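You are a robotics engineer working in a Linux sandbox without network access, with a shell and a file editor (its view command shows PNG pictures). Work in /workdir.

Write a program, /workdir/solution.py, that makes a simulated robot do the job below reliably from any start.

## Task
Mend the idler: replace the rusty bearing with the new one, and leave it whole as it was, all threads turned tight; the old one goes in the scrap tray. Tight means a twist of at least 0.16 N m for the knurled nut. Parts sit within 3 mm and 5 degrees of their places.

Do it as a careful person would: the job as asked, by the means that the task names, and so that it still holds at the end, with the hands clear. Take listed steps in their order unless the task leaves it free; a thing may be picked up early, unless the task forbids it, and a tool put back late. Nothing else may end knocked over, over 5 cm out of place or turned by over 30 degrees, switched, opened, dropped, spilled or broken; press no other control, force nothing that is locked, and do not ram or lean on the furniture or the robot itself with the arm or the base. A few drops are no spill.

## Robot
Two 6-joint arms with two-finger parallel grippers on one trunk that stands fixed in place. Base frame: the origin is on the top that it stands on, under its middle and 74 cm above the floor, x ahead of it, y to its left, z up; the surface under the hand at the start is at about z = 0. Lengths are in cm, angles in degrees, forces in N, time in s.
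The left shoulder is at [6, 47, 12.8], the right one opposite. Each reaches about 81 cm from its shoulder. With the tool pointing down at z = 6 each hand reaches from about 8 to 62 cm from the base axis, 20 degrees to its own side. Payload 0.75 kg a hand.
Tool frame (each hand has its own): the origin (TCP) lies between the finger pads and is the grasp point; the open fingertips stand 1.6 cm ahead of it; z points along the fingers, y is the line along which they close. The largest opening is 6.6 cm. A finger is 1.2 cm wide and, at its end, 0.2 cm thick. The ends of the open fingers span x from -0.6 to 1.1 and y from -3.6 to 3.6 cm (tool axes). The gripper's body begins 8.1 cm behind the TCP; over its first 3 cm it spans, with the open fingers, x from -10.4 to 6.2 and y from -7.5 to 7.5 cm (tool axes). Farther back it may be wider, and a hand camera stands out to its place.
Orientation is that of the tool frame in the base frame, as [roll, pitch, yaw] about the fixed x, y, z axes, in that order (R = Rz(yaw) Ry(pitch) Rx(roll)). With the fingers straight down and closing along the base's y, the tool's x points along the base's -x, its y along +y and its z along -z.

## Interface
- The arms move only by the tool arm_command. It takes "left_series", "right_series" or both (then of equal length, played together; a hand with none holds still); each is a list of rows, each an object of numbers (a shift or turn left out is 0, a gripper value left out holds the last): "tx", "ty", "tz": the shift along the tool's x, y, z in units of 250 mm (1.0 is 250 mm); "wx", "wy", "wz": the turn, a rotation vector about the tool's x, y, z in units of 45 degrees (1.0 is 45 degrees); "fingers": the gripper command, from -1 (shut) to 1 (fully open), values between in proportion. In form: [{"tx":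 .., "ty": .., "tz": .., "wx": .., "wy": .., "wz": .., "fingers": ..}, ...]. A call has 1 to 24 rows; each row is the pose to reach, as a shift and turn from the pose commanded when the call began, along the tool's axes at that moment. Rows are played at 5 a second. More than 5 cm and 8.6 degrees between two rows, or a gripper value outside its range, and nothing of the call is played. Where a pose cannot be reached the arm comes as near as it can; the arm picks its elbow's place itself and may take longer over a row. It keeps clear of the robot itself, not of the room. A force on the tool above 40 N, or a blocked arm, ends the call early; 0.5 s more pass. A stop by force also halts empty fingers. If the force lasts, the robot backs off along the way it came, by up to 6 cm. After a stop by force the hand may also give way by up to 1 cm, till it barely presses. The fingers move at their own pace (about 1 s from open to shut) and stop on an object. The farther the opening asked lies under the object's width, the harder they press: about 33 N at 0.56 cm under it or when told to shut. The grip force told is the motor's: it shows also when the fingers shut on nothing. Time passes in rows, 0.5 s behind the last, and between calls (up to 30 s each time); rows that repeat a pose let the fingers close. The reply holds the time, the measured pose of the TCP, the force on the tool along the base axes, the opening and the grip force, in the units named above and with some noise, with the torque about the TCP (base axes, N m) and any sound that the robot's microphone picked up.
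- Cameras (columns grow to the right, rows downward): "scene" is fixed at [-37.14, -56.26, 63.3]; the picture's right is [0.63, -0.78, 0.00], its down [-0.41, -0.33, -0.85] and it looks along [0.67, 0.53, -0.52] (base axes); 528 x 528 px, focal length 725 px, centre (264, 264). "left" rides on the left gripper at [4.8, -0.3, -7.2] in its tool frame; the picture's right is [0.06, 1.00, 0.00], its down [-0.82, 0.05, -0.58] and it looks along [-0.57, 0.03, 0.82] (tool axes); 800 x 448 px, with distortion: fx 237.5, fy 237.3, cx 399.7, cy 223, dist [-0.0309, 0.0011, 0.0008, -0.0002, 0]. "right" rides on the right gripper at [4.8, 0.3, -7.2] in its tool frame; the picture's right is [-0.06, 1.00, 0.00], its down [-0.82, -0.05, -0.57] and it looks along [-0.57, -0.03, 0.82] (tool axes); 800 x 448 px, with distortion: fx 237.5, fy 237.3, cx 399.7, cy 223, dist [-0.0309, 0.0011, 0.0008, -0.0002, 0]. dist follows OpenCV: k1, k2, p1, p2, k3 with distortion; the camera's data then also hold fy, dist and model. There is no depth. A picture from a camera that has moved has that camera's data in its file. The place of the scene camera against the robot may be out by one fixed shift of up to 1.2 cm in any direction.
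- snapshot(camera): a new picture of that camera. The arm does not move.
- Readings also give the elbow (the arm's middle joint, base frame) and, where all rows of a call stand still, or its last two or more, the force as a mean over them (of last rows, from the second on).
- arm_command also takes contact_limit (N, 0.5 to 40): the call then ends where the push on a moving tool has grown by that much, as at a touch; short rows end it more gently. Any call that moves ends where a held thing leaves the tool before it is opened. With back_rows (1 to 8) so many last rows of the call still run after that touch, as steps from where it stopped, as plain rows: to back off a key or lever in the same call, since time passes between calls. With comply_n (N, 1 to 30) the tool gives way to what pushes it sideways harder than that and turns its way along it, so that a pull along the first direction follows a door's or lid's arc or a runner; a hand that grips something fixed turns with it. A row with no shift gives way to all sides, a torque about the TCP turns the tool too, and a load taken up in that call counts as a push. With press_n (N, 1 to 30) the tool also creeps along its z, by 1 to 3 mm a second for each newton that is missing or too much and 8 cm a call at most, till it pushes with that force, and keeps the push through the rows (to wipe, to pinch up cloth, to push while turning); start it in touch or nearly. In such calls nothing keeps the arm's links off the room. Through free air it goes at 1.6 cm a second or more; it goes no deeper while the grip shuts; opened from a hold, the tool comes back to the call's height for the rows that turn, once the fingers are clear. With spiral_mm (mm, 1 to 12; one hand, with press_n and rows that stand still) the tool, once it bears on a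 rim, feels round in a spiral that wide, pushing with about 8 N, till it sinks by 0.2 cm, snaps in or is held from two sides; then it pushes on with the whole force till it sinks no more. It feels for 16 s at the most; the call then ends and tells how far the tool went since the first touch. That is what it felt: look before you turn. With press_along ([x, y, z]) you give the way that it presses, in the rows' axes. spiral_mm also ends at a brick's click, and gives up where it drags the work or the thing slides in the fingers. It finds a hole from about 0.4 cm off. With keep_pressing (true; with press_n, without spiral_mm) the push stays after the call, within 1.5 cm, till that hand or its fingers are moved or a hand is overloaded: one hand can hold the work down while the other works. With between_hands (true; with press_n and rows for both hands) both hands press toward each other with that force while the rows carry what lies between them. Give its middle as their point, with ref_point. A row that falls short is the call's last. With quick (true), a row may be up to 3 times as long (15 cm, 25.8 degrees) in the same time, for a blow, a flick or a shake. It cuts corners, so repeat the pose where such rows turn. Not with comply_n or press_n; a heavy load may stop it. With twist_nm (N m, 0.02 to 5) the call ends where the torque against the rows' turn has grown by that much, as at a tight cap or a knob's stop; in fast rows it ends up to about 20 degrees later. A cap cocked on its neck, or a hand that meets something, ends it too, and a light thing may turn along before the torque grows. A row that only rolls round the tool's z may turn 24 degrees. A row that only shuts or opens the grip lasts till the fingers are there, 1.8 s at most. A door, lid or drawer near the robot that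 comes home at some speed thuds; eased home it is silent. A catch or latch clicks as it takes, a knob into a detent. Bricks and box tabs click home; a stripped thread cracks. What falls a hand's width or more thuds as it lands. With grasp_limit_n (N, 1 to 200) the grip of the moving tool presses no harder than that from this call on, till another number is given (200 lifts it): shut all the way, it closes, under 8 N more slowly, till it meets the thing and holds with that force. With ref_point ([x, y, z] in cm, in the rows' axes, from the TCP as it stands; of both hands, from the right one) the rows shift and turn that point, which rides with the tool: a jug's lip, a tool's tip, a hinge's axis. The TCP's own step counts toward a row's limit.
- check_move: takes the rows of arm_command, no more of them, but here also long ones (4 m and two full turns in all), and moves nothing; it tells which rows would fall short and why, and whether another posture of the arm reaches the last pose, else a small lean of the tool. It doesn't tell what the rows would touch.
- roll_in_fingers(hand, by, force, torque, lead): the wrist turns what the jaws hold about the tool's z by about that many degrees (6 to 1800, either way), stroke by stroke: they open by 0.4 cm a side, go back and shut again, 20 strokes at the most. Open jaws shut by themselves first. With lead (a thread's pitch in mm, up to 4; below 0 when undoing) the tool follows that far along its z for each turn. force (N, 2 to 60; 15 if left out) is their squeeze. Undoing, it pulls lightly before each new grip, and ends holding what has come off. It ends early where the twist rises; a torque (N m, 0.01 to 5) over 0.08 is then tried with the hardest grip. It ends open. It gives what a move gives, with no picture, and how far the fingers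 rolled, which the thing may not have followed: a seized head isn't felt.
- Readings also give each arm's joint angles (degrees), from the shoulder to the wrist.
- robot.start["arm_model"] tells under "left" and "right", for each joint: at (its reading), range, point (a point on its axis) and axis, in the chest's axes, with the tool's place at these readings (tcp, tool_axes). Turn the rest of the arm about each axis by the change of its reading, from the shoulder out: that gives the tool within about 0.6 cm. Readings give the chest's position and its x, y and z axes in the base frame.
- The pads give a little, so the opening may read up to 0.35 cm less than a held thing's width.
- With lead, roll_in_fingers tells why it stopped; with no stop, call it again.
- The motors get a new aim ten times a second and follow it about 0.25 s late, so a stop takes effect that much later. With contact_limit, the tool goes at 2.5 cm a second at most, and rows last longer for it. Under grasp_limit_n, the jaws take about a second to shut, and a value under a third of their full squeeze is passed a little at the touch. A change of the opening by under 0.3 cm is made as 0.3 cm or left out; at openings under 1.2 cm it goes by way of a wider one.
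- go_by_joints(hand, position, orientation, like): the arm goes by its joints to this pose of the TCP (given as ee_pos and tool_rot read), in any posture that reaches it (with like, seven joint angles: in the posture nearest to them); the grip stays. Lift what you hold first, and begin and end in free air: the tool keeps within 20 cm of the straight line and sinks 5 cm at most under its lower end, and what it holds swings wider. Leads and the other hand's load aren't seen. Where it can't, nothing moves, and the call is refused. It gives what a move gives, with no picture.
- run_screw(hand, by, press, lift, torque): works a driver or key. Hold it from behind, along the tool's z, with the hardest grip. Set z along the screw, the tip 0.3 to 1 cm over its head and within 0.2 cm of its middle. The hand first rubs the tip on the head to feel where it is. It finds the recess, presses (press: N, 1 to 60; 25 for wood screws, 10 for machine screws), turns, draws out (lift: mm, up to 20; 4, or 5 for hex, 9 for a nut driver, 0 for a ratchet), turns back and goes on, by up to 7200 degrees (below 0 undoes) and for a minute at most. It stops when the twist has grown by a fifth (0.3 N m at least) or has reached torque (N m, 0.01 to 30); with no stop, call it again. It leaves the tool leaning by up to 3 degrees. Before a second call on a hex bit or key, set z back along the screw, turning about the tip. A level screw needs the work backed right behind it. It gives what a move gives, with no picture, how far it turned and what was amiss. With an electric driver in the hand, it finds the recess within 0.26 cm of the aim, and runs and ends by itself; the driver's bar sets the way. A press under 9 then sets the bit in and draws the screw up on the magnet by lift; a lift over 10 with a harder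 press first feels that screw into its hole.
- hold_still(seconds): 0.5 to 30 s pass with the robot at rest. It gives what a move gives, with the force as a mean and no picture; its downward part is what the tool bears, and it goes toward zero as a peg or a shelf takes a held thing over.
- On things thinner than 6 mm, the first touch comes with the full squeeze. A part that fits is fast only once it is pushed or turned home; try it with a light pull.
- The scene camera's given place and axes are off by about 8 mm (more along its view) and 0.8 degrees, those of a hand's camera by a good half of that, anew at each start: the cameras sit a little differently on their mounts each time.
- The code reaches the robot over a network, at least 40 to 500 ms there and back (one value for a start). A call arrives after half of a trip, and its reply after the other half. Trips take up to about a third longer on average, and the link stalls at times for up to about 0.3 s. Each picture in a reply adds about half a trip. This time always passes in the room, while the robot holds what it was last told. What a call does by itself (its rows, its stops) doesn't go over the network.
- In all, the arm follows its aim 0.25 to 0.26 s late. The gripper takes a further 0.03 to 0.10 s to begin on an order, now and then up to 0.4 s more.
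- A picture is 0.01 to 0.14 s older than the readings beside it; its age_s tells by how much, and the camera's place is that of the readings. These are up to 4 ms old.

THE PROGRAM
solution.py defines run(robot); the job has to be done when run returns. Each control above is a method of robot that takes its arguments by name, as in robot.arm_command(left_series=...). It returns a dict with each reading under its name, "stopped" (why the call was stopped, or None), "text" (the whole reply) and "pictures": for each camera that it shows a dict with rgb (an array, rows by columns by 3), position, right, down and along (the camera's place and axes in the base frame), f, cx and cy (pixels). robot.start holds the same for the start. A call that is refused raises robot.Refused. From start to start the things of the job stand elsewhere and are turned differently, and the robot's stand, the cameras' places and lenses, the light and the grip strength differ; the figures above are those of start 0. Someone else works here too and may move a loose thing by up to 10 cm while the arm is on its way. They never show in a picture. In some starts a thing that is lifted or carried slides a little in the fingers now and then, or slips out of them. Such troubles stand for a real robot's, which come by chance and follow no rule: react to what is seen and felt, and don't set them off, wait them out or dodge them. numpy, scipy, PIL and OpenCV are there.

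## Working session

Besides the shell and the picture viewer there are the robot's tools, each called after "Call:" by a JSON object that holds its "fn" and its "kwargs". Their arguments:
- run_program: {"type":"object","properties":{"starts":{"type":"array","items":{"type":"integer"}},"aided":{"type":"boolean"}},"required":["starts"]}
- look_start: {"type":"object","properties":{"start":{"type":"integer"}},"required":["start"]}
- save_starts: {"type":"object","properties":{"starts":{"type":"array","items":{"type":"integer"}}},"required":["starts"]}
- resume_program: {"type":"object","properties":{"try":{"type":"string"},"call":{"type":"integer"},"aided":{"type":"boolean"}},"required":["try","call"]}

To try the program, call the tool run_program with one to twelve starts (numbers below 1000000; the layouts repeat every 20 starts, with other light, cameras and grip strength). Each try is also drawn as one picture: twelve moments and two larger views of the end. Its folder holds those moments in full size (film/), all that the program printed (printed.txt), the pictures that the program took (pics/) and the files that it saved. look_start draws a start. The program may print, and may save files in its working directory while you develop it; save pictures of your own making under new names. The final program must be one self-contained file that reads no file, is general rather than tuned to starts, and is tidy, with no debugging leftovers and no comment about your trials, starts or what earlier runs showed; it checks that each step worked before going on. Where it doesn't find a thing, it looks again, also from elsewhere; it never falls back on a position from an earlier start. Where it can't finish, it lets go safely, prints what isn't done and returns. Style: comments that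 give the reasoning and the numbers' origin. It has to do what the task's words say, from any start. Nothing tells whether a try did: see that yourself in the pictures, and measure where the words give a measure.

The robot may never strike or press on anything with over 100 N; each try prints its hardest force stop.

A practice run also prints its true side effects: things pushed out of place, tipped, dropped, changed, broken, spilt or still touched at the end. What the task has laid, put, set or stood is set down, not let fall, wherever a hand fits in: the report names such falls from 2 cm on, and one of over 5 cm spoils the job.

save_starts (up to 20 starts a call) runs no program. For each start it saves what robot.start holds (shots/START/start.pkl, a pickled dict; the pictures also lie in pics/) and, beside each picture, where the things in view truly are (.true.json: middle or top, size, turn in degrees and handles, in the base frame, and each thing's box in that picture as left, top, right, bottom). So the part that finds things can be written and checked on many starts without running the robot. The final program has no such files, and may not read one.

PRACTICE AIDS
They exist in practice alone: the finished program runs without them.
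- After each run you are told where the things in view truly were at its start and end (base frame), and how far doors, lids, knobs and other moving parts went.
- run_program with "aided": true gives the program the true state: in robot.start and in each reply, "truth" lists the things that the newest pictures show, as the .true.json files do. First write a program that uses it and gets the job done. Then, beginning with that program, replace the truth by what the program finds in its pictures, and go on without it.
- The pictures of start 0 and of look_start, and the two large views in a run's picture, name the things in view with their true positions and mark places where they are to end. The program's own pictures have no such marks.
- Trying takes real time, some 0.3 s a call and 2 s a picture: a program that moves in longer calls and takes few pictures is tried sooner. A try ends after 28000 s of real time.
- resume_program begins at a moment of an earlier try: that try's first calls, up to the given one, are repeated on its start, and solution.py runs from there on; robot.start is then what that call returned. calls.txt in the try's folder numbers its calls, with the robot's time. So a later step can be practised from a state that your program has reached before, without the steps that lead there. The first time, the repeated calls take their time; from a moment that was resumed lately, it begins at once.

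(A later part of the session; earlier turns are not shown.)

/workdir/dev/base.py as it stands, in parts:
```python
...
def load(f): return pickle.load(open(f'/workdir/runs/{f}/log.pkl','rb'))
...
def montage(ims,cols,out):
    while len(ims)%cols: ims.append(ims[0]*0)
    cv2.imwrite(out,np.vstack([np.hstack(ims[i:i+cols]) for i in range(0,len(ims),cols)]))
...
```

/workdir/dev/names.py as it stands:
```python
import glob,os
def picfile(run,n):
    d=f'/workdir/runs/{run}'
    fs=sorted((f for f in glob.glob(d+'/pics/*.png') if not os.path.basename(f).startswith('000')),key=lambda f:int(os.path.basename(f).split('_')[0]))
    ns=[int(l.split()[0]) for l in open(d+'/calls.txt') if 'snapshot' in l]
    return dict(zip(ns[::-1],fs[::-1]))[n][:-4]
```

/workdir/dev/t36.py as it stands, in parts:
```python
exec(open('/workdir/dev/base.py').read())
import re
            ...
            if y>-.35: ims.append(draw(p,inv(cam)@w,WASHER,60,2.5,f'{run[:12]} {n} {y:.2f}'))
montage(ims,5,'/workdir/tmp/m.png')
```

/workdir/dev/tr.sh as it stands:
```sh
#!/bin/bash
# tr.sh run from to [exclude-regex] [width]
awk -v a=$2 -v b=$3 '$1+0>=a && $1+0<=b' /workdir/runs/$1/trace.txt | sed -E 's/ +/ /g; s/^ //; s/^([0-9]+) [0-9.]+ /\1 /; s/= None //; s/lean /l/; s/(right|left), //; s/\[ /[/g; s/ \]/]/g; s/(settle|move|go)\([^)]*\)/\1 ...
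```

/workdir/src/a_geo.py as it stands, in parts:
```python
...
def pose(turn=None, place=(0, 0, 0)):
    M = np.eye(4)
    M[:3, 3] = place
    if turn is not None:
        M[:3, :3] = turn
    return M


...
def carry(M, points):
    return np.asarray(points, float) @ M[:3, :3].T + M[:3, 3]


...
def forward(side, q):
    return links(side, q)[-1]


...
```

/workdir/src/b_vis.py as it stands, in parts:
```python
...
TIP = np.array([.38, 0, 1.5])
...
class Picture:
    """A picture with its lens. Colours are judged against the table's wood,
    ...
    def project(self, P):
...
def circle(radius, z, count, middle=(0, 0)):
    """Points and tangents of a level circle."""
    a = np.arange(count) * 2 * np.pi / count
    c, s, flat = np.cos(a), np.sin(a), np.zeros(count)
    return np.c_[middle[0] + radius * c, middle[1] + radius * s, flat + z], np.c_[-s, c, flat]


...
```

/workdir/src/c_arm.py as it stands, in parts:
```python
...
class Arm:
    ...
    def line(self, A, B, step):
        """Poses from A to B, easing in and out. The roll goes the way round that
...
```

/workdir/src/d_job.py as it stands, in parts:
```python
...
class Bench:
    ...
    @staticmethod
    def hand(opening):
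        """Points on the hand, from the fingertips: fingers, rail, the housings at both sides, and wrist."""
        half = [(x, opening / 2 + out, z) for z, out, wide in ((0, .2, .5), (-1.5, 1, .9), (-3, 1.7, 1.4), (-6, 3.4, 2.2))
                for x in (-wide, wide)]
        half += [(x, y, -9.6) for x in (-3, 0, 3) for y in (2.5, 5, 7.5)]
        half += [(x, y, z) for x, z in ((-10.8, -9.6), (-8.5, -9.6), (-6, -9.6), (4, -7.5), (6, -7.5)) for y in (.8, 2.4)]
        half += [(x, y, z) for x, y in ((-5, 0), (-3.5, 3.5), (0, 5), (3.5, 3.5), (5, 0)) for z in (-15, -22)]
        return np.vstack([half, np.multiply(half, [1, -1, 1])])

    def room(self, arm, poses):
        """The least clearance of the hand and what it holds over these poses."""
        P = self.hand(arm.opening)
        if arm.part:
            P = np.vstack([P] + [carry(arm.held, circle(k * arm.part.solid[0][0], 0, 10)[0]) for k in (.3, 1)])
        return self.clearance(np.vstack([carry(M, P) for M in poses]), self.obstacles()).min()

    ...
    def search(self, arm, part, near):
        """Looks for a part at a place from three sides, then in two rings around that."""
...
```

Call:
{"fn": "run_program", "kwargs": {"starts": [110,116,117,100,101,105,107,112,114,118,119,123], "aided": true}}

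```text
start 110: the program ran to its end; ended at 859 s after 501 calls; force stops 0; side effects: id old was dropped, not set down; picture: runs/030_start110/film.png
truly, at the start (base frame, cm): idler bracket middle [26.4, 3.2, 5.5], turned -101.0 degrees; new bearing middle [24.0, 37.5, 1.2], turned 123.0 degrees; step pulley middle [26.4, 3.2, 6.4], turned -101.0 degrees; flanged bush middle [26.4, 3.2, 8.4], turned -101.0 degrees; end washer middle [26.4, 3.2, 9.9], turned -101.0 degrees; knurled nut middle [26.4, 3.2, 10.9], turned -101.0 degrees; scrap top [39.4, -20.9, 0.4], turned -62.0 degrees; pulley leaflet middle [52.5, 16.0, 13.3], turned -83.0 degrees; scrap tray middle [39.4, -20.9, 1.3], turned -62.0 degrees; spares board middle [28.1, 42.1, 0.8], turned -64.0 degrees
truly, at the end (base frame, cm): idler bracket middle [26.4, 3.2, 5.5], turned -101.0 degrees; new bearing middle [24.0, 37.5, 1.2], turned 123.0 degrees; step pulley middle [32.6, 20.6, 2.5], turned -42.0 degrees; flanged bush middle [32.6, 20.6, 4.5], turned -42.0 degrees; end washer middle [32.6, 20.6, 6.0], turned -41.0 degrees; knurled nut middle [17.5, 17.5, 0.8], turned 134.0 degrees; rusty bearing middle [43.4, -23.2, 1.0], turned -119.0 degrees; scrap top [39.6, -20.8, 0.4], turned -60.0 degrees; spares board middle [28.1, 42.1, 0.8], turned -64.0 degrees; scrap tray middle [39.6, -20.8, 1.3], turned -60.0 degrees; pulley leaflet middle [52.5, 16.0, 13.3], turned -83.0 degrees
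survey@0 nutoff@31 [96: the nut slipped out of the left hand] stackoff@202 [215: the pulley slipped out of the left hand] scrap@268 [339: the rusty bearing slipped out of the right hand] [393: the rusty bearing was not found] [429: the rusty bearing was not found] [465: the rusty bearing was not found] [501: the rusty bearing was not found] FAILED 501 Trouble('the rusty bearing was not found')

start 116: the program ran to its end; ended at 905 s after 509 calls; force stops 0; side effects: none; picture: runs/030_start116/film.png
truly, at the start (base frame, cm): idler bracket middle [15.0, -5.7, 5.5], turned -137.0 degrees; new bearing middle [25.0, 35.5, 1.0], turned -164.0 degrees; step pulley middle [15.0, -5.7, 6.4], turned -137.0 degrees; flanged bush middle [15.0, -5.7, 8.4], turned -137.0 degrees; end washer middle [15.0, -5.7, 9.9], turned -137.0 degrees; knurled nut middle [15.0, -5.7, 10.9], turned -137.0 degrees; scrap top [25.7, -26.3, 0.4], turned -91.0 degrees; spares board middle [33.4, 32.3, 0.8], turned -66.0 degrees; scrap tray middle [25.7, -26.3, 1.3], turned -91.0 degrees; pulley leaflet middle [48.4, -12.4, 13.3], turned -92.0 degrees
truly, at the end (base frame, cm): idler bracket middle [14.8, -5.7, 5.5], turned -136.0 degrees; new bearing middle [14.9, -5.6, 3.4], turned 115.0 degrees; step pulley middle [14.9, -5.7, 6.4], turned -136.0 degrees; flanged bush middle [14.9, -5.7, 8.4], turned -136.0 degrees; end washer middle [14.8, -5.7, 9.9], turned -136.0 degrees; knurled nut middle [14.8, -5.7, 10.9], turned 12.0 degrees; rusty bearing middle [26.0, -26.3, 1.0], turned -169.0 degrees; scrap top [25.7, -26.3, 0.4], turned -91.0 degrees; spares board middle [33.4, 32.3, 0.8], turned -66.0 degrees; scrap tray middle [25.7, -26.3, 1.3],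 turned -91.0 degrees; pulley leaflet middle [48.4, -12.4, 13.3], turned -92.0 degrees
survey@0 nutoff@31 stackoff@128 scrap@174 newon@222 stackon@336 nuton@397 rest@507 DONE 509 905.1 right wall 1501 cpu 13

start 117: the program ran to its end; ended at 1029 s after 562 calls; force stops 0; side effects: none; picture: runs/030_start117/film.png
truly, at the start (base frame, cm): idler bracket middle [16.6, 8.7, 5.5], turned -113.0 degrees; new bearing middle [29.5, 28.7, 1.1], turned 31.0 degrees; step pulley middle [16.6, 8.7, 6.4], turned -113.0 degrees; end washer middle [16.6, 8.7, 9.9], turned -113.0 degrees; knurled nut middle [16.6, 8.7, 10.9], turned -113.0 degrees; scrap top [38.2, -28.5, 0.4], turned -85.0 degrees; spares board middle [35.2, 31.1, 0.8], turned -86.0 degrees; pulley leaflet middle [52.5, 10.6, 13.3], turned -91.0 degrees; scrap tray middle [38.2, -28.5, 1.3], turned -85.0 degrees
truly, at the end (base frame, cm): idler bracket middle [16.6, 8.7, 5.5], turned -114.0 degrees; step pulley middle [16.7, 8.7, 6.4], turned -114.0 degrees; end washer middle [16.6, 8.7, 9.9], turned -114.0 degrees; knurled nut middle [16.6, 8.7, 10.9], turned 48.0 degrees; rusty bearing middle [38.3, -28.4, 1.0], turned -140.0 degrees; scrap top [38.2, -28.5, 0.4], turned -85.0 degrees; spares board middle [35.2, 31.1, 0.8], turned -86.0 degrees; scrap tray middle [38.2, -28.5, 1.3], turned -85.0 degrees; pulley leaflet middle [52.5, 10.6, 13.3], turned -91.0 degrees
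survey@0 nutoff@31 stackoff@113 scrap@159 newon@255 stackon@361 nuton@415 rest@561 DONE 562 1028.9 left wall 1685 cpu 14

start 100: the program ran to its end; ended at 867 s after 488 calls; force stops 0; side effects: none; picture: runs/030_start100/film.png
truly, at the start (base frame, cm): idler bracket middle [22.5, -7.5, 5.5], turned -139.0 degrees; new bearing middle [33.2, 19.4, 1.1], turned -25.0 degrees; step pulley middle [22.5, -7.5, 6.4], turned -139.0 degrees; flanged bush middle [22.5, -7.5, 8.4], turned -139.0 degrees; end washer middle [22.5, -7.5, 9.9], turned -139.0 degrees; knurled nut middle [22.5, -7.5, 10.9], turned -139.0 degrees; scrap top [28.3, -32.3, 0.4], turned -126.0 degrees; scrap tray middle [28.3, -32.3, 1.3], turned -126.0 degrees; spares board middle [28.1, 24.3, 0.8], turned -98.0 degrees; pulley leaflet middle [48.4, -5.3, 13.3], turned -92.0 degrees
truly, at the end (base frame, cm): idler bracket middle [22.5, -7.5, 5.5], turned -139.0 degrees; new bearing middle [22.5, -7.5, 3.4], turned -4.0 degrees; step pulley middle [22.5, -7.5, 6.4], turned -140.0 degrees; flanged bush middle [22.5, -7.5, 8.4], turned -140.0 degrees; end washer middle [22.6, -7.5, 9.9], turned -140.0 degrees; knurled nut middle [22.5, -7.5, 10.9], turned 44.0 degrees; rusty bearing middle [28.8, -32.0, 1.0], turned 176.0 degrees; scrap top [28.3, -32.3, 0.4], turned -126.0 degrees; scrap tray middle [28.3, -32.3, 1.3], turned -126.0 degrees; spares board middle [28.1, 24.3, 0.8], turned -98.0 degrees; pulley leaflet middle [48.4, -5.3, 13.3], turned -92.0 degrees
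survey@0 nutoff@31 stackoff@108 scrap@164 newon@207 stackon@322 nuton@379 rest@487 DONE 488 866.9 right wall 1525 cpu 12

start 101: the program ran to its end; ended at 833 s after 505 calls; force stops 0; side effects: none; picture: runs/030_start101/film.png
truly, at the start (base frame, cm): idler bracket middle [21.3, 5.1, 5.5], turned -130.0 degrees; new bearing middle [40.4, 29.0, 1.5], turned -142.0 degrees; step pulley middle [21.3, 5.1, 6.4], turned -130.0 degrees; flanged bush middle [21.3, 5.1, 8.4], turned -130.0 degrees; end washer middle [21.3, 5.1, 9.9], turned -130.0 degrees; knurled nut middle [21.3, 5.1, 10.9], turned -130.0 degrees; scrap top [32.1, -24.5, 0.4], turned -89.0 degrees; scrap tray middle [32.1, -24.5, 1.3], turned -89.0 degrees; pulley leaflet middle [55.7, -0.7, 13.3], turned -97.0 degrees; spares board middle [42.7, 35.7, 0.8], turned -86.0 degrees
truly, at the end (base frame, cm): idler bracket middle [21.1, 5.1, 5.5], turned -133.0 degrees; step pulley middle [21.1, 5.1, 6.4], turned -132.0 degrees; flanged bush middle [21.1, 5.1, 8.4], turned -132.0 degrees; end washer middle [21.1, 5.1, 9.9], turned -132.0 degrees; knurled nut middle [21.1, 5.1, 10.9], turned 19.0 degrees; rusty bearing middle [32.3, -24.6, 1.0], turned -98.0 degrees; scrap top [32.1, -24.5, 0.4], turned -89.0 degrees; spares board middle [42.7, 35.7, 0.8], turned -86.0 degrees; scrap tray middle [32.1, -24.5, 1.3], turned -89.0 degrees
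survey@0 nutoff@31 stackoff@122 scrap@171 newon@253 stackon@335 nuton@395 rest@503 DONE 505 833.1 left wall 1409 cpu 12

start 105: the program ran to its end; ended at 375 s after 205 calls; force stops 2, the hardest at 40 N; side effects: none; picture: runs/030_start105/film.png
truly, at the start (base frame, cm): idler bracket middle [41.0, 4.7, 5.5], turned -57.0 degrees; new bearing middle [38.3, 35.3, 1.5], turned -165.0 degrees; step pulley middle [41.0, 4.7, 6.4], turned -57.0 degrees; flanged bush middle [41.0, 4.7, 8.4], turned -57.0 degrees; end washer middle [41.0, 4.7, 9.9], turned -57.0 degrees; knurled nut middle [41.0, 4.7, 10.9], turned -57.0 degrees; scrap top [42.2, -27.1, 0.4], turned -122.0 degrees; scrap tray middle [42.2, -27.1, 1.3], turned -122.0 degrees; spares board middle [38.6, 37.6, 0.8], turned -123.0 degrees; pulley leaflet middle [62.3, 1.2, 13.3], turned -87.0 degrees
truly, at the end (base frame, cm): idler bracket middle [43.9, 4.8, 5.5], turned -69.0 degrees; new bearing middle [38.3, 35.3, 1.5], turned -165.0 degrees; step pulley middle [43.9, 4.8, 6.4], turned -69.0 degrees; flanged bush middle [43.9, 4.8, 8.4], turned -69.0 degrees; end washer middle [43.8, 4.8, 9.9], turned -98.0 degrees; knurled nut middle [43.9, 4.8, 10.9], turned -69.0 degrees; scrap top [42.2, -27.1, 0.4], turned -122.0 degrees; scrap tray middle [42.2, -27.1, 1.3], turned -122.0 degrees; pulley leaflet middle [62.3, 1.2, 13.3], turned -87.0 degrees
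survey@0 nutoff@32 [75: the jaws missed the nut] [109: the nut was not found] [141: the nut was not found] [173: the nut was not found] [205: the nut was not found] FAILED 205 Trouble('the nut was not found')

start 107: the program ran to its end; ended at 931 s after 500 calls; force stops 0; side effects: none; picture: runs/030_start107/film.png
truly, at the start (base frame, cm): idler bracket middle [5.5, 20.3, 5.5], turned -63.0 degrees; new bearing middle [26.2, 31.4, 1.1], turned 180.0 degrees; step pulley middle [5.5, 20.3, 6.4], turned -63.0 degrees; end washer middle [5.5, 20.3, 9.9], turned -63.0 degrees; knurled nut middle [5.5, 20.3, 10.9], turned -63.0 degrees; scrap top [25.5, -21.4, 0.4], turned -65.0 degrees; spares board middle [24.5, 39.2, 0.8], turned -69.0 degrees; scrap tray middle [25.5, -21.4, 1.3], turned -65.0 degrees
truly, at the end (base frame, cm): idler bracket middle [5.5, 20.3, 5.5], turned -63.0 degrees; step pulley middle [5.5, 20.3, 6.4], turned -64.0 degrees; end washer middle [5.5, 20.3, 9.9], turned -65.0 degrees; knurled nut middle [5.5, 20.3, 10.9], turned 114.0 degrees; rusty bearing middle [25.6, -21.5, 1.0], turned -3.0 degrees; scrap top [25.5, -21.4, 0.4], turned -65.0 degrees; spares board middle [24.5, 39.2, 0.8], turned -69.0 degrees; scrap tray middle [25.5, -21.4, 1.3], turned -65.0 degrees; pulley leaflet middle [46.7, 4.0, 13.3], turned -88.0 degrees
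survey@0 nutoff@31 stackoff@114 scrap@164 newon@249 stackon@342 nuton@404 rest@498 DONE 500 930.9 left wall 1556 cpu 13

start 112: the program ran to its end; ended at 783 s after 482 calls; force stops 0; side effects: none; picture: runs/030_start112/film.png
truly, at the start (base frame, cm): idler bracket middle [26.5, 7.8, 5.5], turned -112.0 degrees; new bearing middle [27.2, 28.1, 1.5], turned -140.0 degrees; step pulley middle [26.5, 7.8, 6.4], turned -112.0 degrees; flanged bush middle [26.5, 7.8, 8.4], turned -112.0 degrees; end washer middle [26.5, 7.8, 9.9], turned -112.0 degrees; knurled nut middle [26.5, 7.8, 10.9], turned -112.0 degrees; scrap top [33.7, -26.7, 0.4], turned -75.0 degrees; pulley leaflet middle [50.0, 8.9, 13.3], turned -83.0 degrees; scrap tray middle [33.7, -26.7, 1.3], turned -75.0 degrees; spares board middle [26.8, 31.6, 0.8], turned -95.0 degrees
truly, at the end (base frame, cm): idler bracket middle [26.5, 7.8, 5.5], turned -112.0 degrees; step pulley middle [26.5, 7.8, 6.4], turned -112.0 degrees; flanged bush middle [26.5, 7.8, 8.4], turned -112.0 degrees; end washer middle [26.5, 7.8, 9.9], turned -112.0 degrees; knurled nut middle [26.5, 7.8, 10.9], turned 66.0 degrees; rusty bearing middle [33.7, -26.6, 1.0], turned -73.0 degrees; scrap top [33.7, -26.7, 0.4], turned -75.0 degrees; spares board middle [26.8, 31.6, 0.8], turned -95.0 degrees; scrap tray middle [33.7, -26.7, 1.3], turned -75.0 degrees; pulley leaflet middle [50.0, 8.9, 13.3], turned -83.0 degrees
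survey@0 nutoff@31 stackoff@111 scrap@164 newon@255 stackon@308 nuton@371 rest@481 DONE 482 782.7 left wall 1405 cpu 12

start 114: the program ran to its end; ended at 623 s after 358 calls; force stops 5, the hardest at 48 N; side effects: none; picture: runs/030_start114/film.png
truly, at the start (base frame, cm): idler bracket middle [12.7, 17.8, 5.5], turned -93.0 degrees; new bearing middle [26.8, 27.8, 1.5], turned 9.0 degrees; step pulley middle [12.7, 17.8, 6.4], turned -93.0 degrees; end washer middle [12.7, 17.8, 9.9], turned -93.0 degrees; knurled nut middle [12.7, 17.8, 10.9], turned -93.0 degrees; scrap top [16.7, -29.8, 0.4], turned -92.0 degrees; spares board middle [26.6, 35.3, 0.8], turned -117.0 degrees; scrap tray middle [16.7, -29.8, 1.3], turned -92.0 degrees
truly, at the end (base frame, cm): idler bracket middle [12.7, 17.8, 5.5], turned -93.0 degrees; new bearing middle [12.7, 17.8, 3.4], turned -5.0 degrees; step pulley middle [42.9, 30.3, 2.5], turned -24.0 degrees; flanged bush middle [42.9, 30.3, 4.5], turned -24.0 degrees; end washer middle [42.9, 30.3, 6.0], turned -24.0 degrees; knurled nut middle [33.6, 22.4, 0.8], turned -40.0 degrees; rusty bearing middle [16.6, -29.5, 1.0], turned -43.0 degrees; scrap top [16.7, -29.8, 0.4], turned -92.0 degrees; spares board middle [26.6, 35.3, 0.8], turned -117.0 degrees; scrap tray middle [16.7, -29.8, 1.3], turned -92.0 degrees; pulley leaflet middle [39.0, -7.4, 13.3], turned -97.0 degrees
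survey@0 nutoff@31 stackoff@110 scrap@153 newon@239 [299: the new bearing is not down on its seat] stackon@318 [322: the left arm did not get to [43. 31. 10.]] [331: the left arm did not get to [43. 31. 10.]] [340: the left arm did not get to [43. 31. 10.]] [349: the left arm did not get to [43. 31. 10.]] [358: the left arm did not get to [43. 31. 10.]] FAILED 358 Trouble('the left arm did not get to [43. 31. 10.]')

start 118: the program ran to its end; ended at 922 s after 578 calls; force stops 1, the hardest at 51 N; side effects: none; picture: runs/030_start118/film.png
truly, at the start (base frame, cm): idler bracket middle [24.7, -1.2, 5.5], turned -115.0 degrees; new bearing middle [25.1, 44.0, 1.3], turned 8.0 degrees; step pulley middle [24.7, -1.2, 6.4], turned -115.0 degrees; flanged bush middle [24.7, -1.2, 8.4], turned -115.0 degrees; end washer middle [24.7, -1.2, 9.9], turned -115.0 degrees; knurled nut middle [24.7, -1.2, 10.9], turned -115.0 degrees; scrap top [31.2, -24.5, 0.4], turned -75.0 degrees; pulley leaflet middle [49.3, 0.0, 13.3], turned -86.0 degrees; scrap tray middle [31.2, -24.5, 1.3], turned -75.0 degrees; spares board middle [28.6, 37.5, 0.8], turned -69.0 degrees
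truly, at the end (base frame, cm): idler bracket middle [24.7, -1.2, 5.5], turned -115.0 degrees; new bearing middle [24.6, -1.2, 3.4], turned -37.0 degrees; step pulley middle [24.7, -1.2, 6.4], turned -115.0 degrees; flanged bush middle [24.7, -1.2, 8.4], turned -115.0 degrees; end washer middle [24.7, -1.2, 9.9], turned -115.0 degrees; knurled nut middle [24.7, -1.2, 10.9], turned 54.0 degrees; rusty bearing middle [31.3, -24.2, 1.0], turned -139.0 degrees; scrap top [31.2, -24.5, 0.4], turned -75.0 degrees; spares board middle [28.6, 37.5, 0.8], turned -69.0 degrees; scrap tray middle [31.2, -24.5, 1.3], turned -75.0 degrees; pulley leaflet middle [49.3, 0.0, 13.3], turned -86.0 degrees
survey@0 [29: the left arm did not get to [52. 38. 15.]] nutoff@64 stackoff@155 scrap@218 newon@270 stackon@377 nuton@464 rest@576 DONE 578 922.0 right wall 1576 cpu 13

start 119: the program ran to its end; ended at 1083 s after 506 calls; force stops 0; side effects: none; picture: runs/030_start119/film.png
truly, at the start (base frame, cm): idler bracket middle [32.6, 11.2, 5.5], turned -132.0 degrees; new bearing middle [33.8, 39.5, 1.5], turned -139.0 degrees; step pulley middle [32.6, 11.2, 6.4], turned -132.0 degrees; flanged bush middle [32.6, 11.2, 8.4], turned -132.0 degrees; end washer middle [32.6, 11.2, 9.9], turned -132.0 degrees; knurled nut middle [32.6, 11.2, 10.9], turned -132.0 degrees; scrap top [34.6, -28.9, 0.4], turned -61.0 degrees; pulley leaflet middle [54.4, 9.7, 13.3], turned -90.0 degrees; spares board middle [31.9, 36.9, 0.8], turned -104.0 degrees; scrap tray middle [34.6, -28.9, 1.3], turned -61.0 degrees
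truly, at the end (base frame, cm): idler bracket middle [32.6, 11.2, 5.5], turned -132.0 degrees; step pulley middle [32.7, 11.2, 6.4], turned -132.0 degrees; end washer middle [32.6, 11.2, 9.9], turned -132.0 degrees; knurled nut middle [32.6, 11.2, 10.9], turned 38.0 degrees; rusty bearing middle [34.4, -28.7, 1.0], turned 168.0 degrees; scrap top [34.6, -28.9, 0.4], turned -61.0 degrees; spares board middle [31.9, 36.9, 0.8], turned -104.0 degrees; scrap tray middle [34.6, -28.9, 1.3], turned -61.0 degrees; pulley leaflet middle [54.4, 9.7, 13.3], turned -90.0 degrees
survey@0 nutoff@32 stackoff@130 scrap@188 newon@275 stackon@331 nuton@386 rest@505 DONE 506 1082.9 left wall 1806 cpu 12

start 123: the program ran to its end; ended at 855 s after 520 calls; force stops 0; side effects: none; picture: runs/030_start123/film.png
truly, at the start (base frame, cm): idler bracket middle [22.4, 7.9, 5.5], turned -56.0 degrees; new bearing middle [32.6, 45.9, 1.5], turned -29.0 degrees; step pulley middle [22.4, 7.9, 6.4], turned -56.0 degrees; end washer middle [22.4, 7.9, 9.9], turned -56.0 degrees; knurled nut middle [22.4, 7.9, 10.9], turned -56.0 degrees; scrap top [33.0, -22.7, 0.4], turned -112.0 degrees; scrap tray middle [33.0, -22.7, 1.3], turned -112.0 degrees; pulley leaflet middle [55.3, -0.3, 13.3], turned -87.0 degrees; spares board middle [30.2, 42.8, 0.8], turned -114.0 degrees
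truly, at the end (base frame, cm): idler bracket middle [22.3, 8.0, 5.5], turned -56.0 degrees; step pulley middle [22.3, 8.0, 6.5], turned 153.0 degrees; end washer middle [22.3, 8.0, 10.0], turned 45.0 degrees; knurled nut middle [22.3, 8.0, 10.9], turned -99.0 degrees; rusty bearing middle [33.2, -22.7, 1.0], turned -90.0 degrees; scrap top [33.0, -22.7, 0.4], turned -112.0 degrees; spares board middle [30.2, 42.8, 0.8], turned -114.0 degrees; scrap tray middle [33.0, -22.7, 1.3], turned -112.0 degrees
survey@0 nutoff@31 [111: the nut slipped out of the left hand] stackoff@155 scrap@206 newon@292 stackon@349 nuton@410 rest@519 DONE 520 854.9 left wall 1516 cpu 13
```

```bash
cd /workdir && for r in 114 118 105; do echo == $r; grep -E "TRUE idler|=====|STOPPED|TROUBLE|SOUND" runs/030_start$r/trace.txt | cut -c1-230; done; dev/tr.sh 030_start114 316 333 "sighted" | cut -c1-170;  dev/tr.sh 030_start118 18 32 "sighted" | cut -c1-170
```

```text
== 114
   0    0.0  ===== survey
   4    9.3          TRUE idler bracket [12.7, 17.8, 5.5] 0 -93.0
  31   68.5  ===== nutoff
 110  217.6  ===== stackoff
 153  273.8  ===== scrap
 239  441.2  ===== newon
 299  542.9  TROUBLE the new bearing is not down on its seat
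 318  572.0  ===== stackon
 322  579.1      STOPPED stopped in row 4 (left hand): the force on the tool passed its limit at 48 N (the readings are from after the stop); the commanded pose is now the measured one F [-9.1, 3.0, -5.8]
 322  579.1      TROUBLE the left arm did not get to [43. 31. 10.]
 331  589.9      STOPPED stopped in row 3 (left hand): the force on the tool passed its limit at 40 N (the readings are from after the stop); the commanded pose is now the measured one F [4.0, -2.4, 6.5]
 331  589.9      TROUBLE the left arm did not get to [43. 31. 10.]
 340  601.1      STOPPED stopped in row 4 (left hand): the force on the tool passed its limit at 44 N (the readings are from after the stop); the commanded pose is now the measured one F [3.9, -1.9, 1.6]
 340  601.1      TROUBLE the left arm did not get to [43. 31. 10.]
 349  612.5      STOPPED stopped in row 4 (left hand): the force on the tool passed its limit at 45 N (the readings are from after the stop); the commanded pose is now the measured one F [-1.5, 0.6, -1.5]
 349  612.5      TROUBLE the left arm did not get to [43. 31. 10.]
 358  622.9      STOPPED stopped in row 3 (left hand): the force on the tool passed its limit at 40 N (the readings are from after the stop); the commanded pose is now the measured one F [-1.4, -0.9, 5.0]
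 358  622.9      TROUBLE the left arm did not get to [43. 31. 10.]
== 118
   0    0.0  ===== survey
   4    8.4          TRUE idler bracket [24.7, -1.2, 5.5] 0 -115.0
  29   54.4      STOPPED stopped in row 10 (left hand): the force on the tool passed its limit at 51 N (the readings are from after the stop); the commanded pose is now the measured one F [0.9, 0.1, 7.1]
  29   54.4      TROUBLE the left arm did not get to [52. 38. 15.]
  64  124.3  ===== nutoff
 155  283.3  ===== stackoff
 218  355.3  ===== scrap
 270  454.5  ===== newon
 377  633.6  ===== stackon
 464  728.5  ===== nuton
 562  899.9      STOPPED stopped in row 17 (right hand): the torque grew by the amount asked; the commanded pose is now the measured one F [-4.1, -10.3, 0.2]
 576  915.8  ===== rest
== 105
   0    0.0  ===== survey
   4    9.3          TRUE idler bracket [41.0, 4.7, 5.5] 0 -57.0
  32   77.4  ===== nutoff
  50  109.1        STOPPED stopped in row 1 (left hand): the force on the tool passed its limit at 40 N (the readings are from after the stop); the commanded pose is now the measured one F [5.5, -6.1, 2.9]
  61  125.2              TRUE idler bracket [41.4, 4.5, 5.7] 4 -55.0
  63  127.6              TRUE idler bracket [41.2, 4.7, 5.5] 0 -55.0
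  64  130.3        STOPPED stopped in row 6 (left hand): the force on the tool passed its limit at 40 N (the readings are from after the stop); the commanded pose is now the measured one F [1.9, -2.6, 3.2]
  65  130.3              TRUE idler bracket [41.6, 4.3, 5.6] 2 -56.0
  75  146.8      TROUBLE the jaws missed the nut
  82  161.2          TRUE idler bracket [43.9, 4.8, 5.5] 0 -69.0
 109  208.1      TROUBLE the nut was not found
 141  263.8      TROUBLE the nut was not found
 173  318.9      TROUBLE the nut was not found
 205  374.5      TROUBLE the nut was not found
317 move tip [0.03 0.24 12.85] l0.1 q5 2 open 4.06 Mz 0.02 
318 height_on_shaft(new bearing, 0.10) = 3.10 tip [-0. 0.25 12.83] l0.1 q5 2 open 4.06 Mz 0.02 
318 ===== stackon
320 go tip [29.1 14.03 14.16] l0.3 q5 3 open 4.94 Mz -0.03 
321 spot() = [42.12 30.87 -0.14]/0.5 
321 < search = [42.12 30.87 -0.14]/0.5 tip [29.1 14.03 14.16] l0.3 q5 3 open 4.94 Mz -0.03 
322 STOPPED stopped in row 4 (left hand): the force on the tool passed its limit at 48 N (the readings are from after the stop); the commanded pose is
322 TROUBLE the left arm did not get to [43. 31. 10.]
325 move tip [30.55 13.03 17.84] l1.1 q5 2 open 4.66 Mz 0.05 
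327 < recover tip [30.55 13.03 17.84] l1.1 q5 2 open 4.66 Mz 0.05 
329 go tip [29.18 13.93 14.66] l0.5 q5 4 open 4.94 Mz 0.00 
330 spot() = [42.1 30.85 -0.15]/0.4 
330 < search = [42.1 30.85 -0.15]/0.4 tip [29.18 13.93 14.66] l0.5 q5 4 open 4.94 Mz 0.00 
331 STOPPED stopped in row 3 (left hand): the force on the tool passed its limit at 40 N (the readings are from after the stop); the commanded pose is
331 TROUBLE the left arm did not get to [43. 31. 10.]
18 spot() 
19 go tip [4.55 37.96 11.] l0.7 q5 48 open 6.60 Mz 0.05 
20 spot() 
21 go tip [14.62 39.34 15.] l0.2 q5 0 open 6.60 Mz -0.05 
22 spot() 
23 go tip [8.7 49.37 14.63] l0.2 q5 0 open 6.60 Mz 0.03 
24 spot() 
25 go tip [-1.5 27.95 15.02] l0.2 q5 0 open 6.60 Mz -0.04 
26 spot() 
27 go tip [8.93 29.33 14.7] l0.3 q5 -0 open 6.60 Mz -0.05 
28 spot() 
29 STOPPED stopped in row 10 (left hand): the force on the tool passed its limit at 51 N (the readings are from after the stop); the commanded pose is
29 TROUBLE the left arm did not get to [52. 38. 15.]
32 move tip [24.08 38. 17.84] l0.3 q5 1 open 4.70 Mz 0.04 
```

View /workdir/runs/030_start114/film.png

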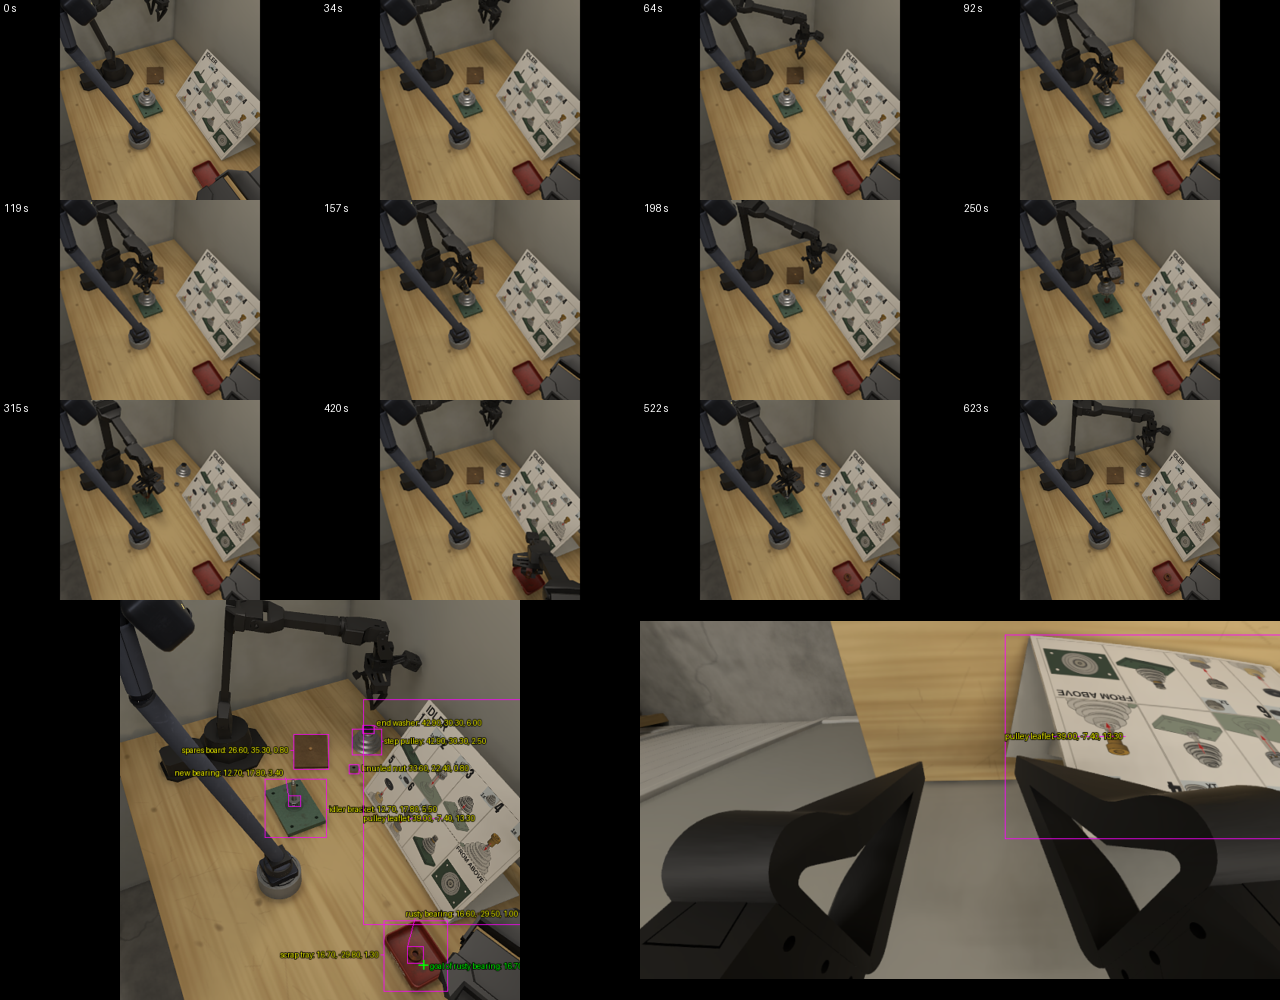

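```bash
cd /workdir && cat > dev/t37.py <<'E'
exec(open('/workdir/dev/base.py').read())
import re
best={}
for f in sorted(glob.glob('/workdir/runs/0[23]*/ck_nutoff.pkl')):
    run=f.split('/')[-2]; best[int(re.search(r'start(\d+)',run)[1])%20]=run
ims=[];sc=[]
for k in range(20):
    S=pickle.load(open(f'/workdir/runs/{best[k]}/ck_nutoff.pkl','rb')); J={a:b[1] for a,b in S['job'].items()}
    im=np.zeros(J['wood'].shape+(3,),np.uint8); im[J['wood']]=(90,160,200); im[J['leaflet']<0]=(255,255,255)
    def c(p): return tuple(np.int32((np.array(p[:2])+70)*2))
    cv2.circle(im,c(J['tray'][:3,3]),5,(0,0,255),-1);cv2.circle(im,c(J['board'][:3,3]),5,(0,60,120),-1)
    for p in (0,0),(6,47),(6,-47): cv2.circle(im,c(p),4,(255,0,0),-1)
    cv2.line(im,c((50,-70)),c((50,70)),(0,255,0),1)
    im=np.ascontiguousarray(im[::-1]); cv2.putText(im,best[k],(3,14),0,.45,(0,255,255),1); ims.append(im)
    s=cv2.resize(cv2.imread(sorted(glob.glob(f'/workdir/runs/{best[k]}/film/*'))[0]),(300,300),interpolation=cv2.INTER_AREA); cv2.putText(s,str(k),(3,14),0,.5,(0,255,255),1); sc.append(s)
montage(ims,5,'/workdir/tmp/m.png'); montage(sc,5,'/workdir/tmp/m2.png')
E
python3 dev/t37.py
```

```text
(no output)
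```

View /workdir/tmp/m.png

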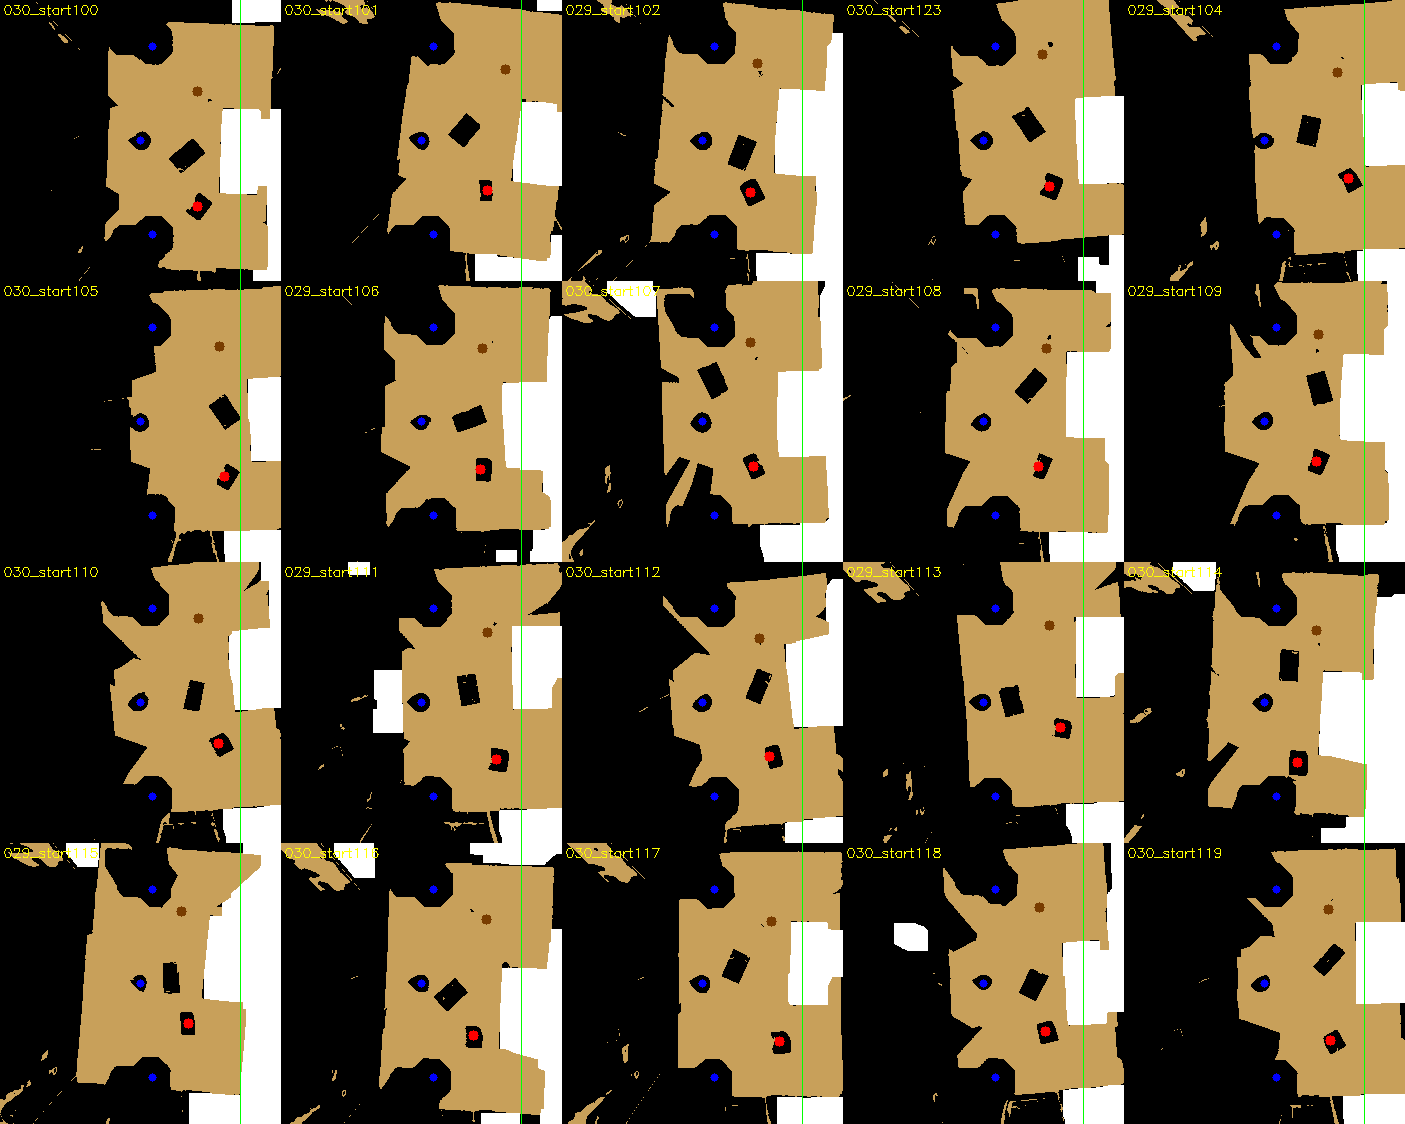

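View /workdir/tmp/m2.png

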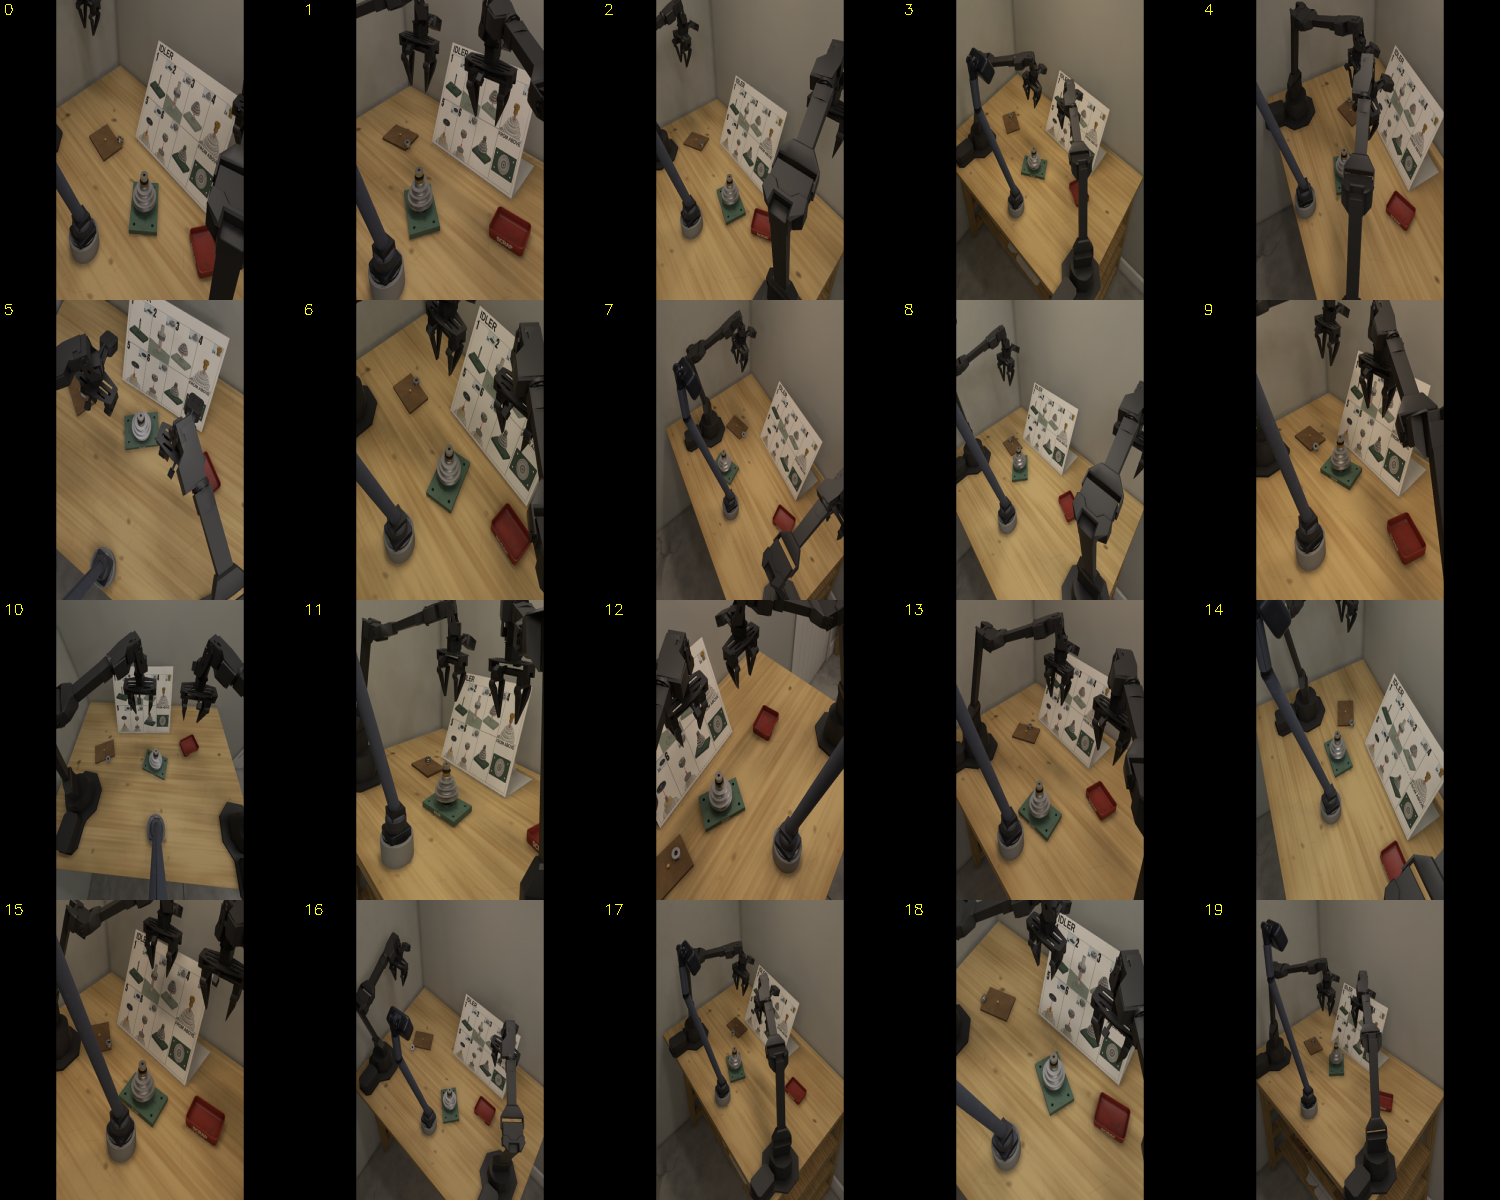

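```bash
cd /workdir && ls runs/030_start114/pics | head -5; ls runs/030_start114/film; cat > dev/t38.py <<'E'
exec(open('/workdir/dev/base.py').read())
s=open('/workdir/src/d_job.py').read(); import textwrap
exec(textwrap.dedent(s[s.index('    def hand(opening)'):s.index('    def room(')]))
ims=[]
for run in sys.argv[1:]:
    f=glob.glob(f'/workdir/runs/{run}/pics/*scene.json')[0]
    d=json.load(open(f)); im=cv2.imread(sorted(glob.glob(f'/workdir/runs/{run}/film/*'))[-1]); H,W=im.shape[:2]; print(im.shape,d)
    n=528; im=cv2.resize(im[:,(W-H)//2:(W+H)//2],(n,n)); d['rgb']=im[...,::-1]; p=Picture(d)
    c=[c for c in load(run)['calls'] if c['side']=='left'][-1]
    T=forward('left',c['q'])@pose(None,TIP)
    uv=p.project(carry(inv(p.told)@T,hand(4.7))); c0=uv.mean(0); sc=4; half=85
    A=np.array([[sc,0,sc*(half-c0[0])],[0,sc,sc*(half-c0[1])]],float)
    im=cv2.warpAffine(cv2.convertScaleAbs(im,alpha=1.9),A,(2*half*sc,)*2,flags=cv2.INTER_CUBIC)
    for u in uv@A[:,:2].T+A[:,2]: cv2.circle(im,tuple(np.int32(u)),3,(0,255,0),-1)
    for x in range(-16,13,4):
        for z in range(-20,1,4):
            u=p.project(carry(inv(p.told)@T,[[x,0,z]]))[0]@A[:,:2].T+A[:,2]; cv2.circle(im,tuple(np.int32(u)),2,(0,0,255),-1)
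            if x in(-16,12): cv2.putText(im,f'{x},{z}',tuple(np.int32(u)),0,.4,(0,0,255),1)
    ims.append(im)
montage(ims,len(ims),'/workdir/tmp/m.png')
E
python3 dev/t38.py 030_start114 030_start107
```

```text
000_left.json
000_left.png
000_right.json
000_right.png
000_scene.json
00_0s.png
01_34s.png
02_64s.png
03_92s.png
04_119s.png
05_157s.png
06_198s.png
07_250s.png
08_315s.png
09_420s.png
10_522s.png
11_623s.png
(400, 640, 3) {'position': [-19.29, -53.0, 92.47], 'right': [0.8842, -0.4671, 0.0], 'down': [-0.3468, -0.6565, -0.6698], 'along': [0.3129, 0.5923, -0.7425], 'f': 610.8, 'cx': 264.0, 'cy': 264.0, 'age_s': 0.112}
(400, 640, 3) {'position': [-25.02, -74.06, 121.52], 'right': [0.8666, -0.4989, 0.0], 'down': [-0.3701, -0.6428, -0.6707], 'along': [0.3347, 0.5813, -0.7417], 'f': 625.9, 'cx': 264.0, 'cy': 264.0, 'age_s': 0.061}
```

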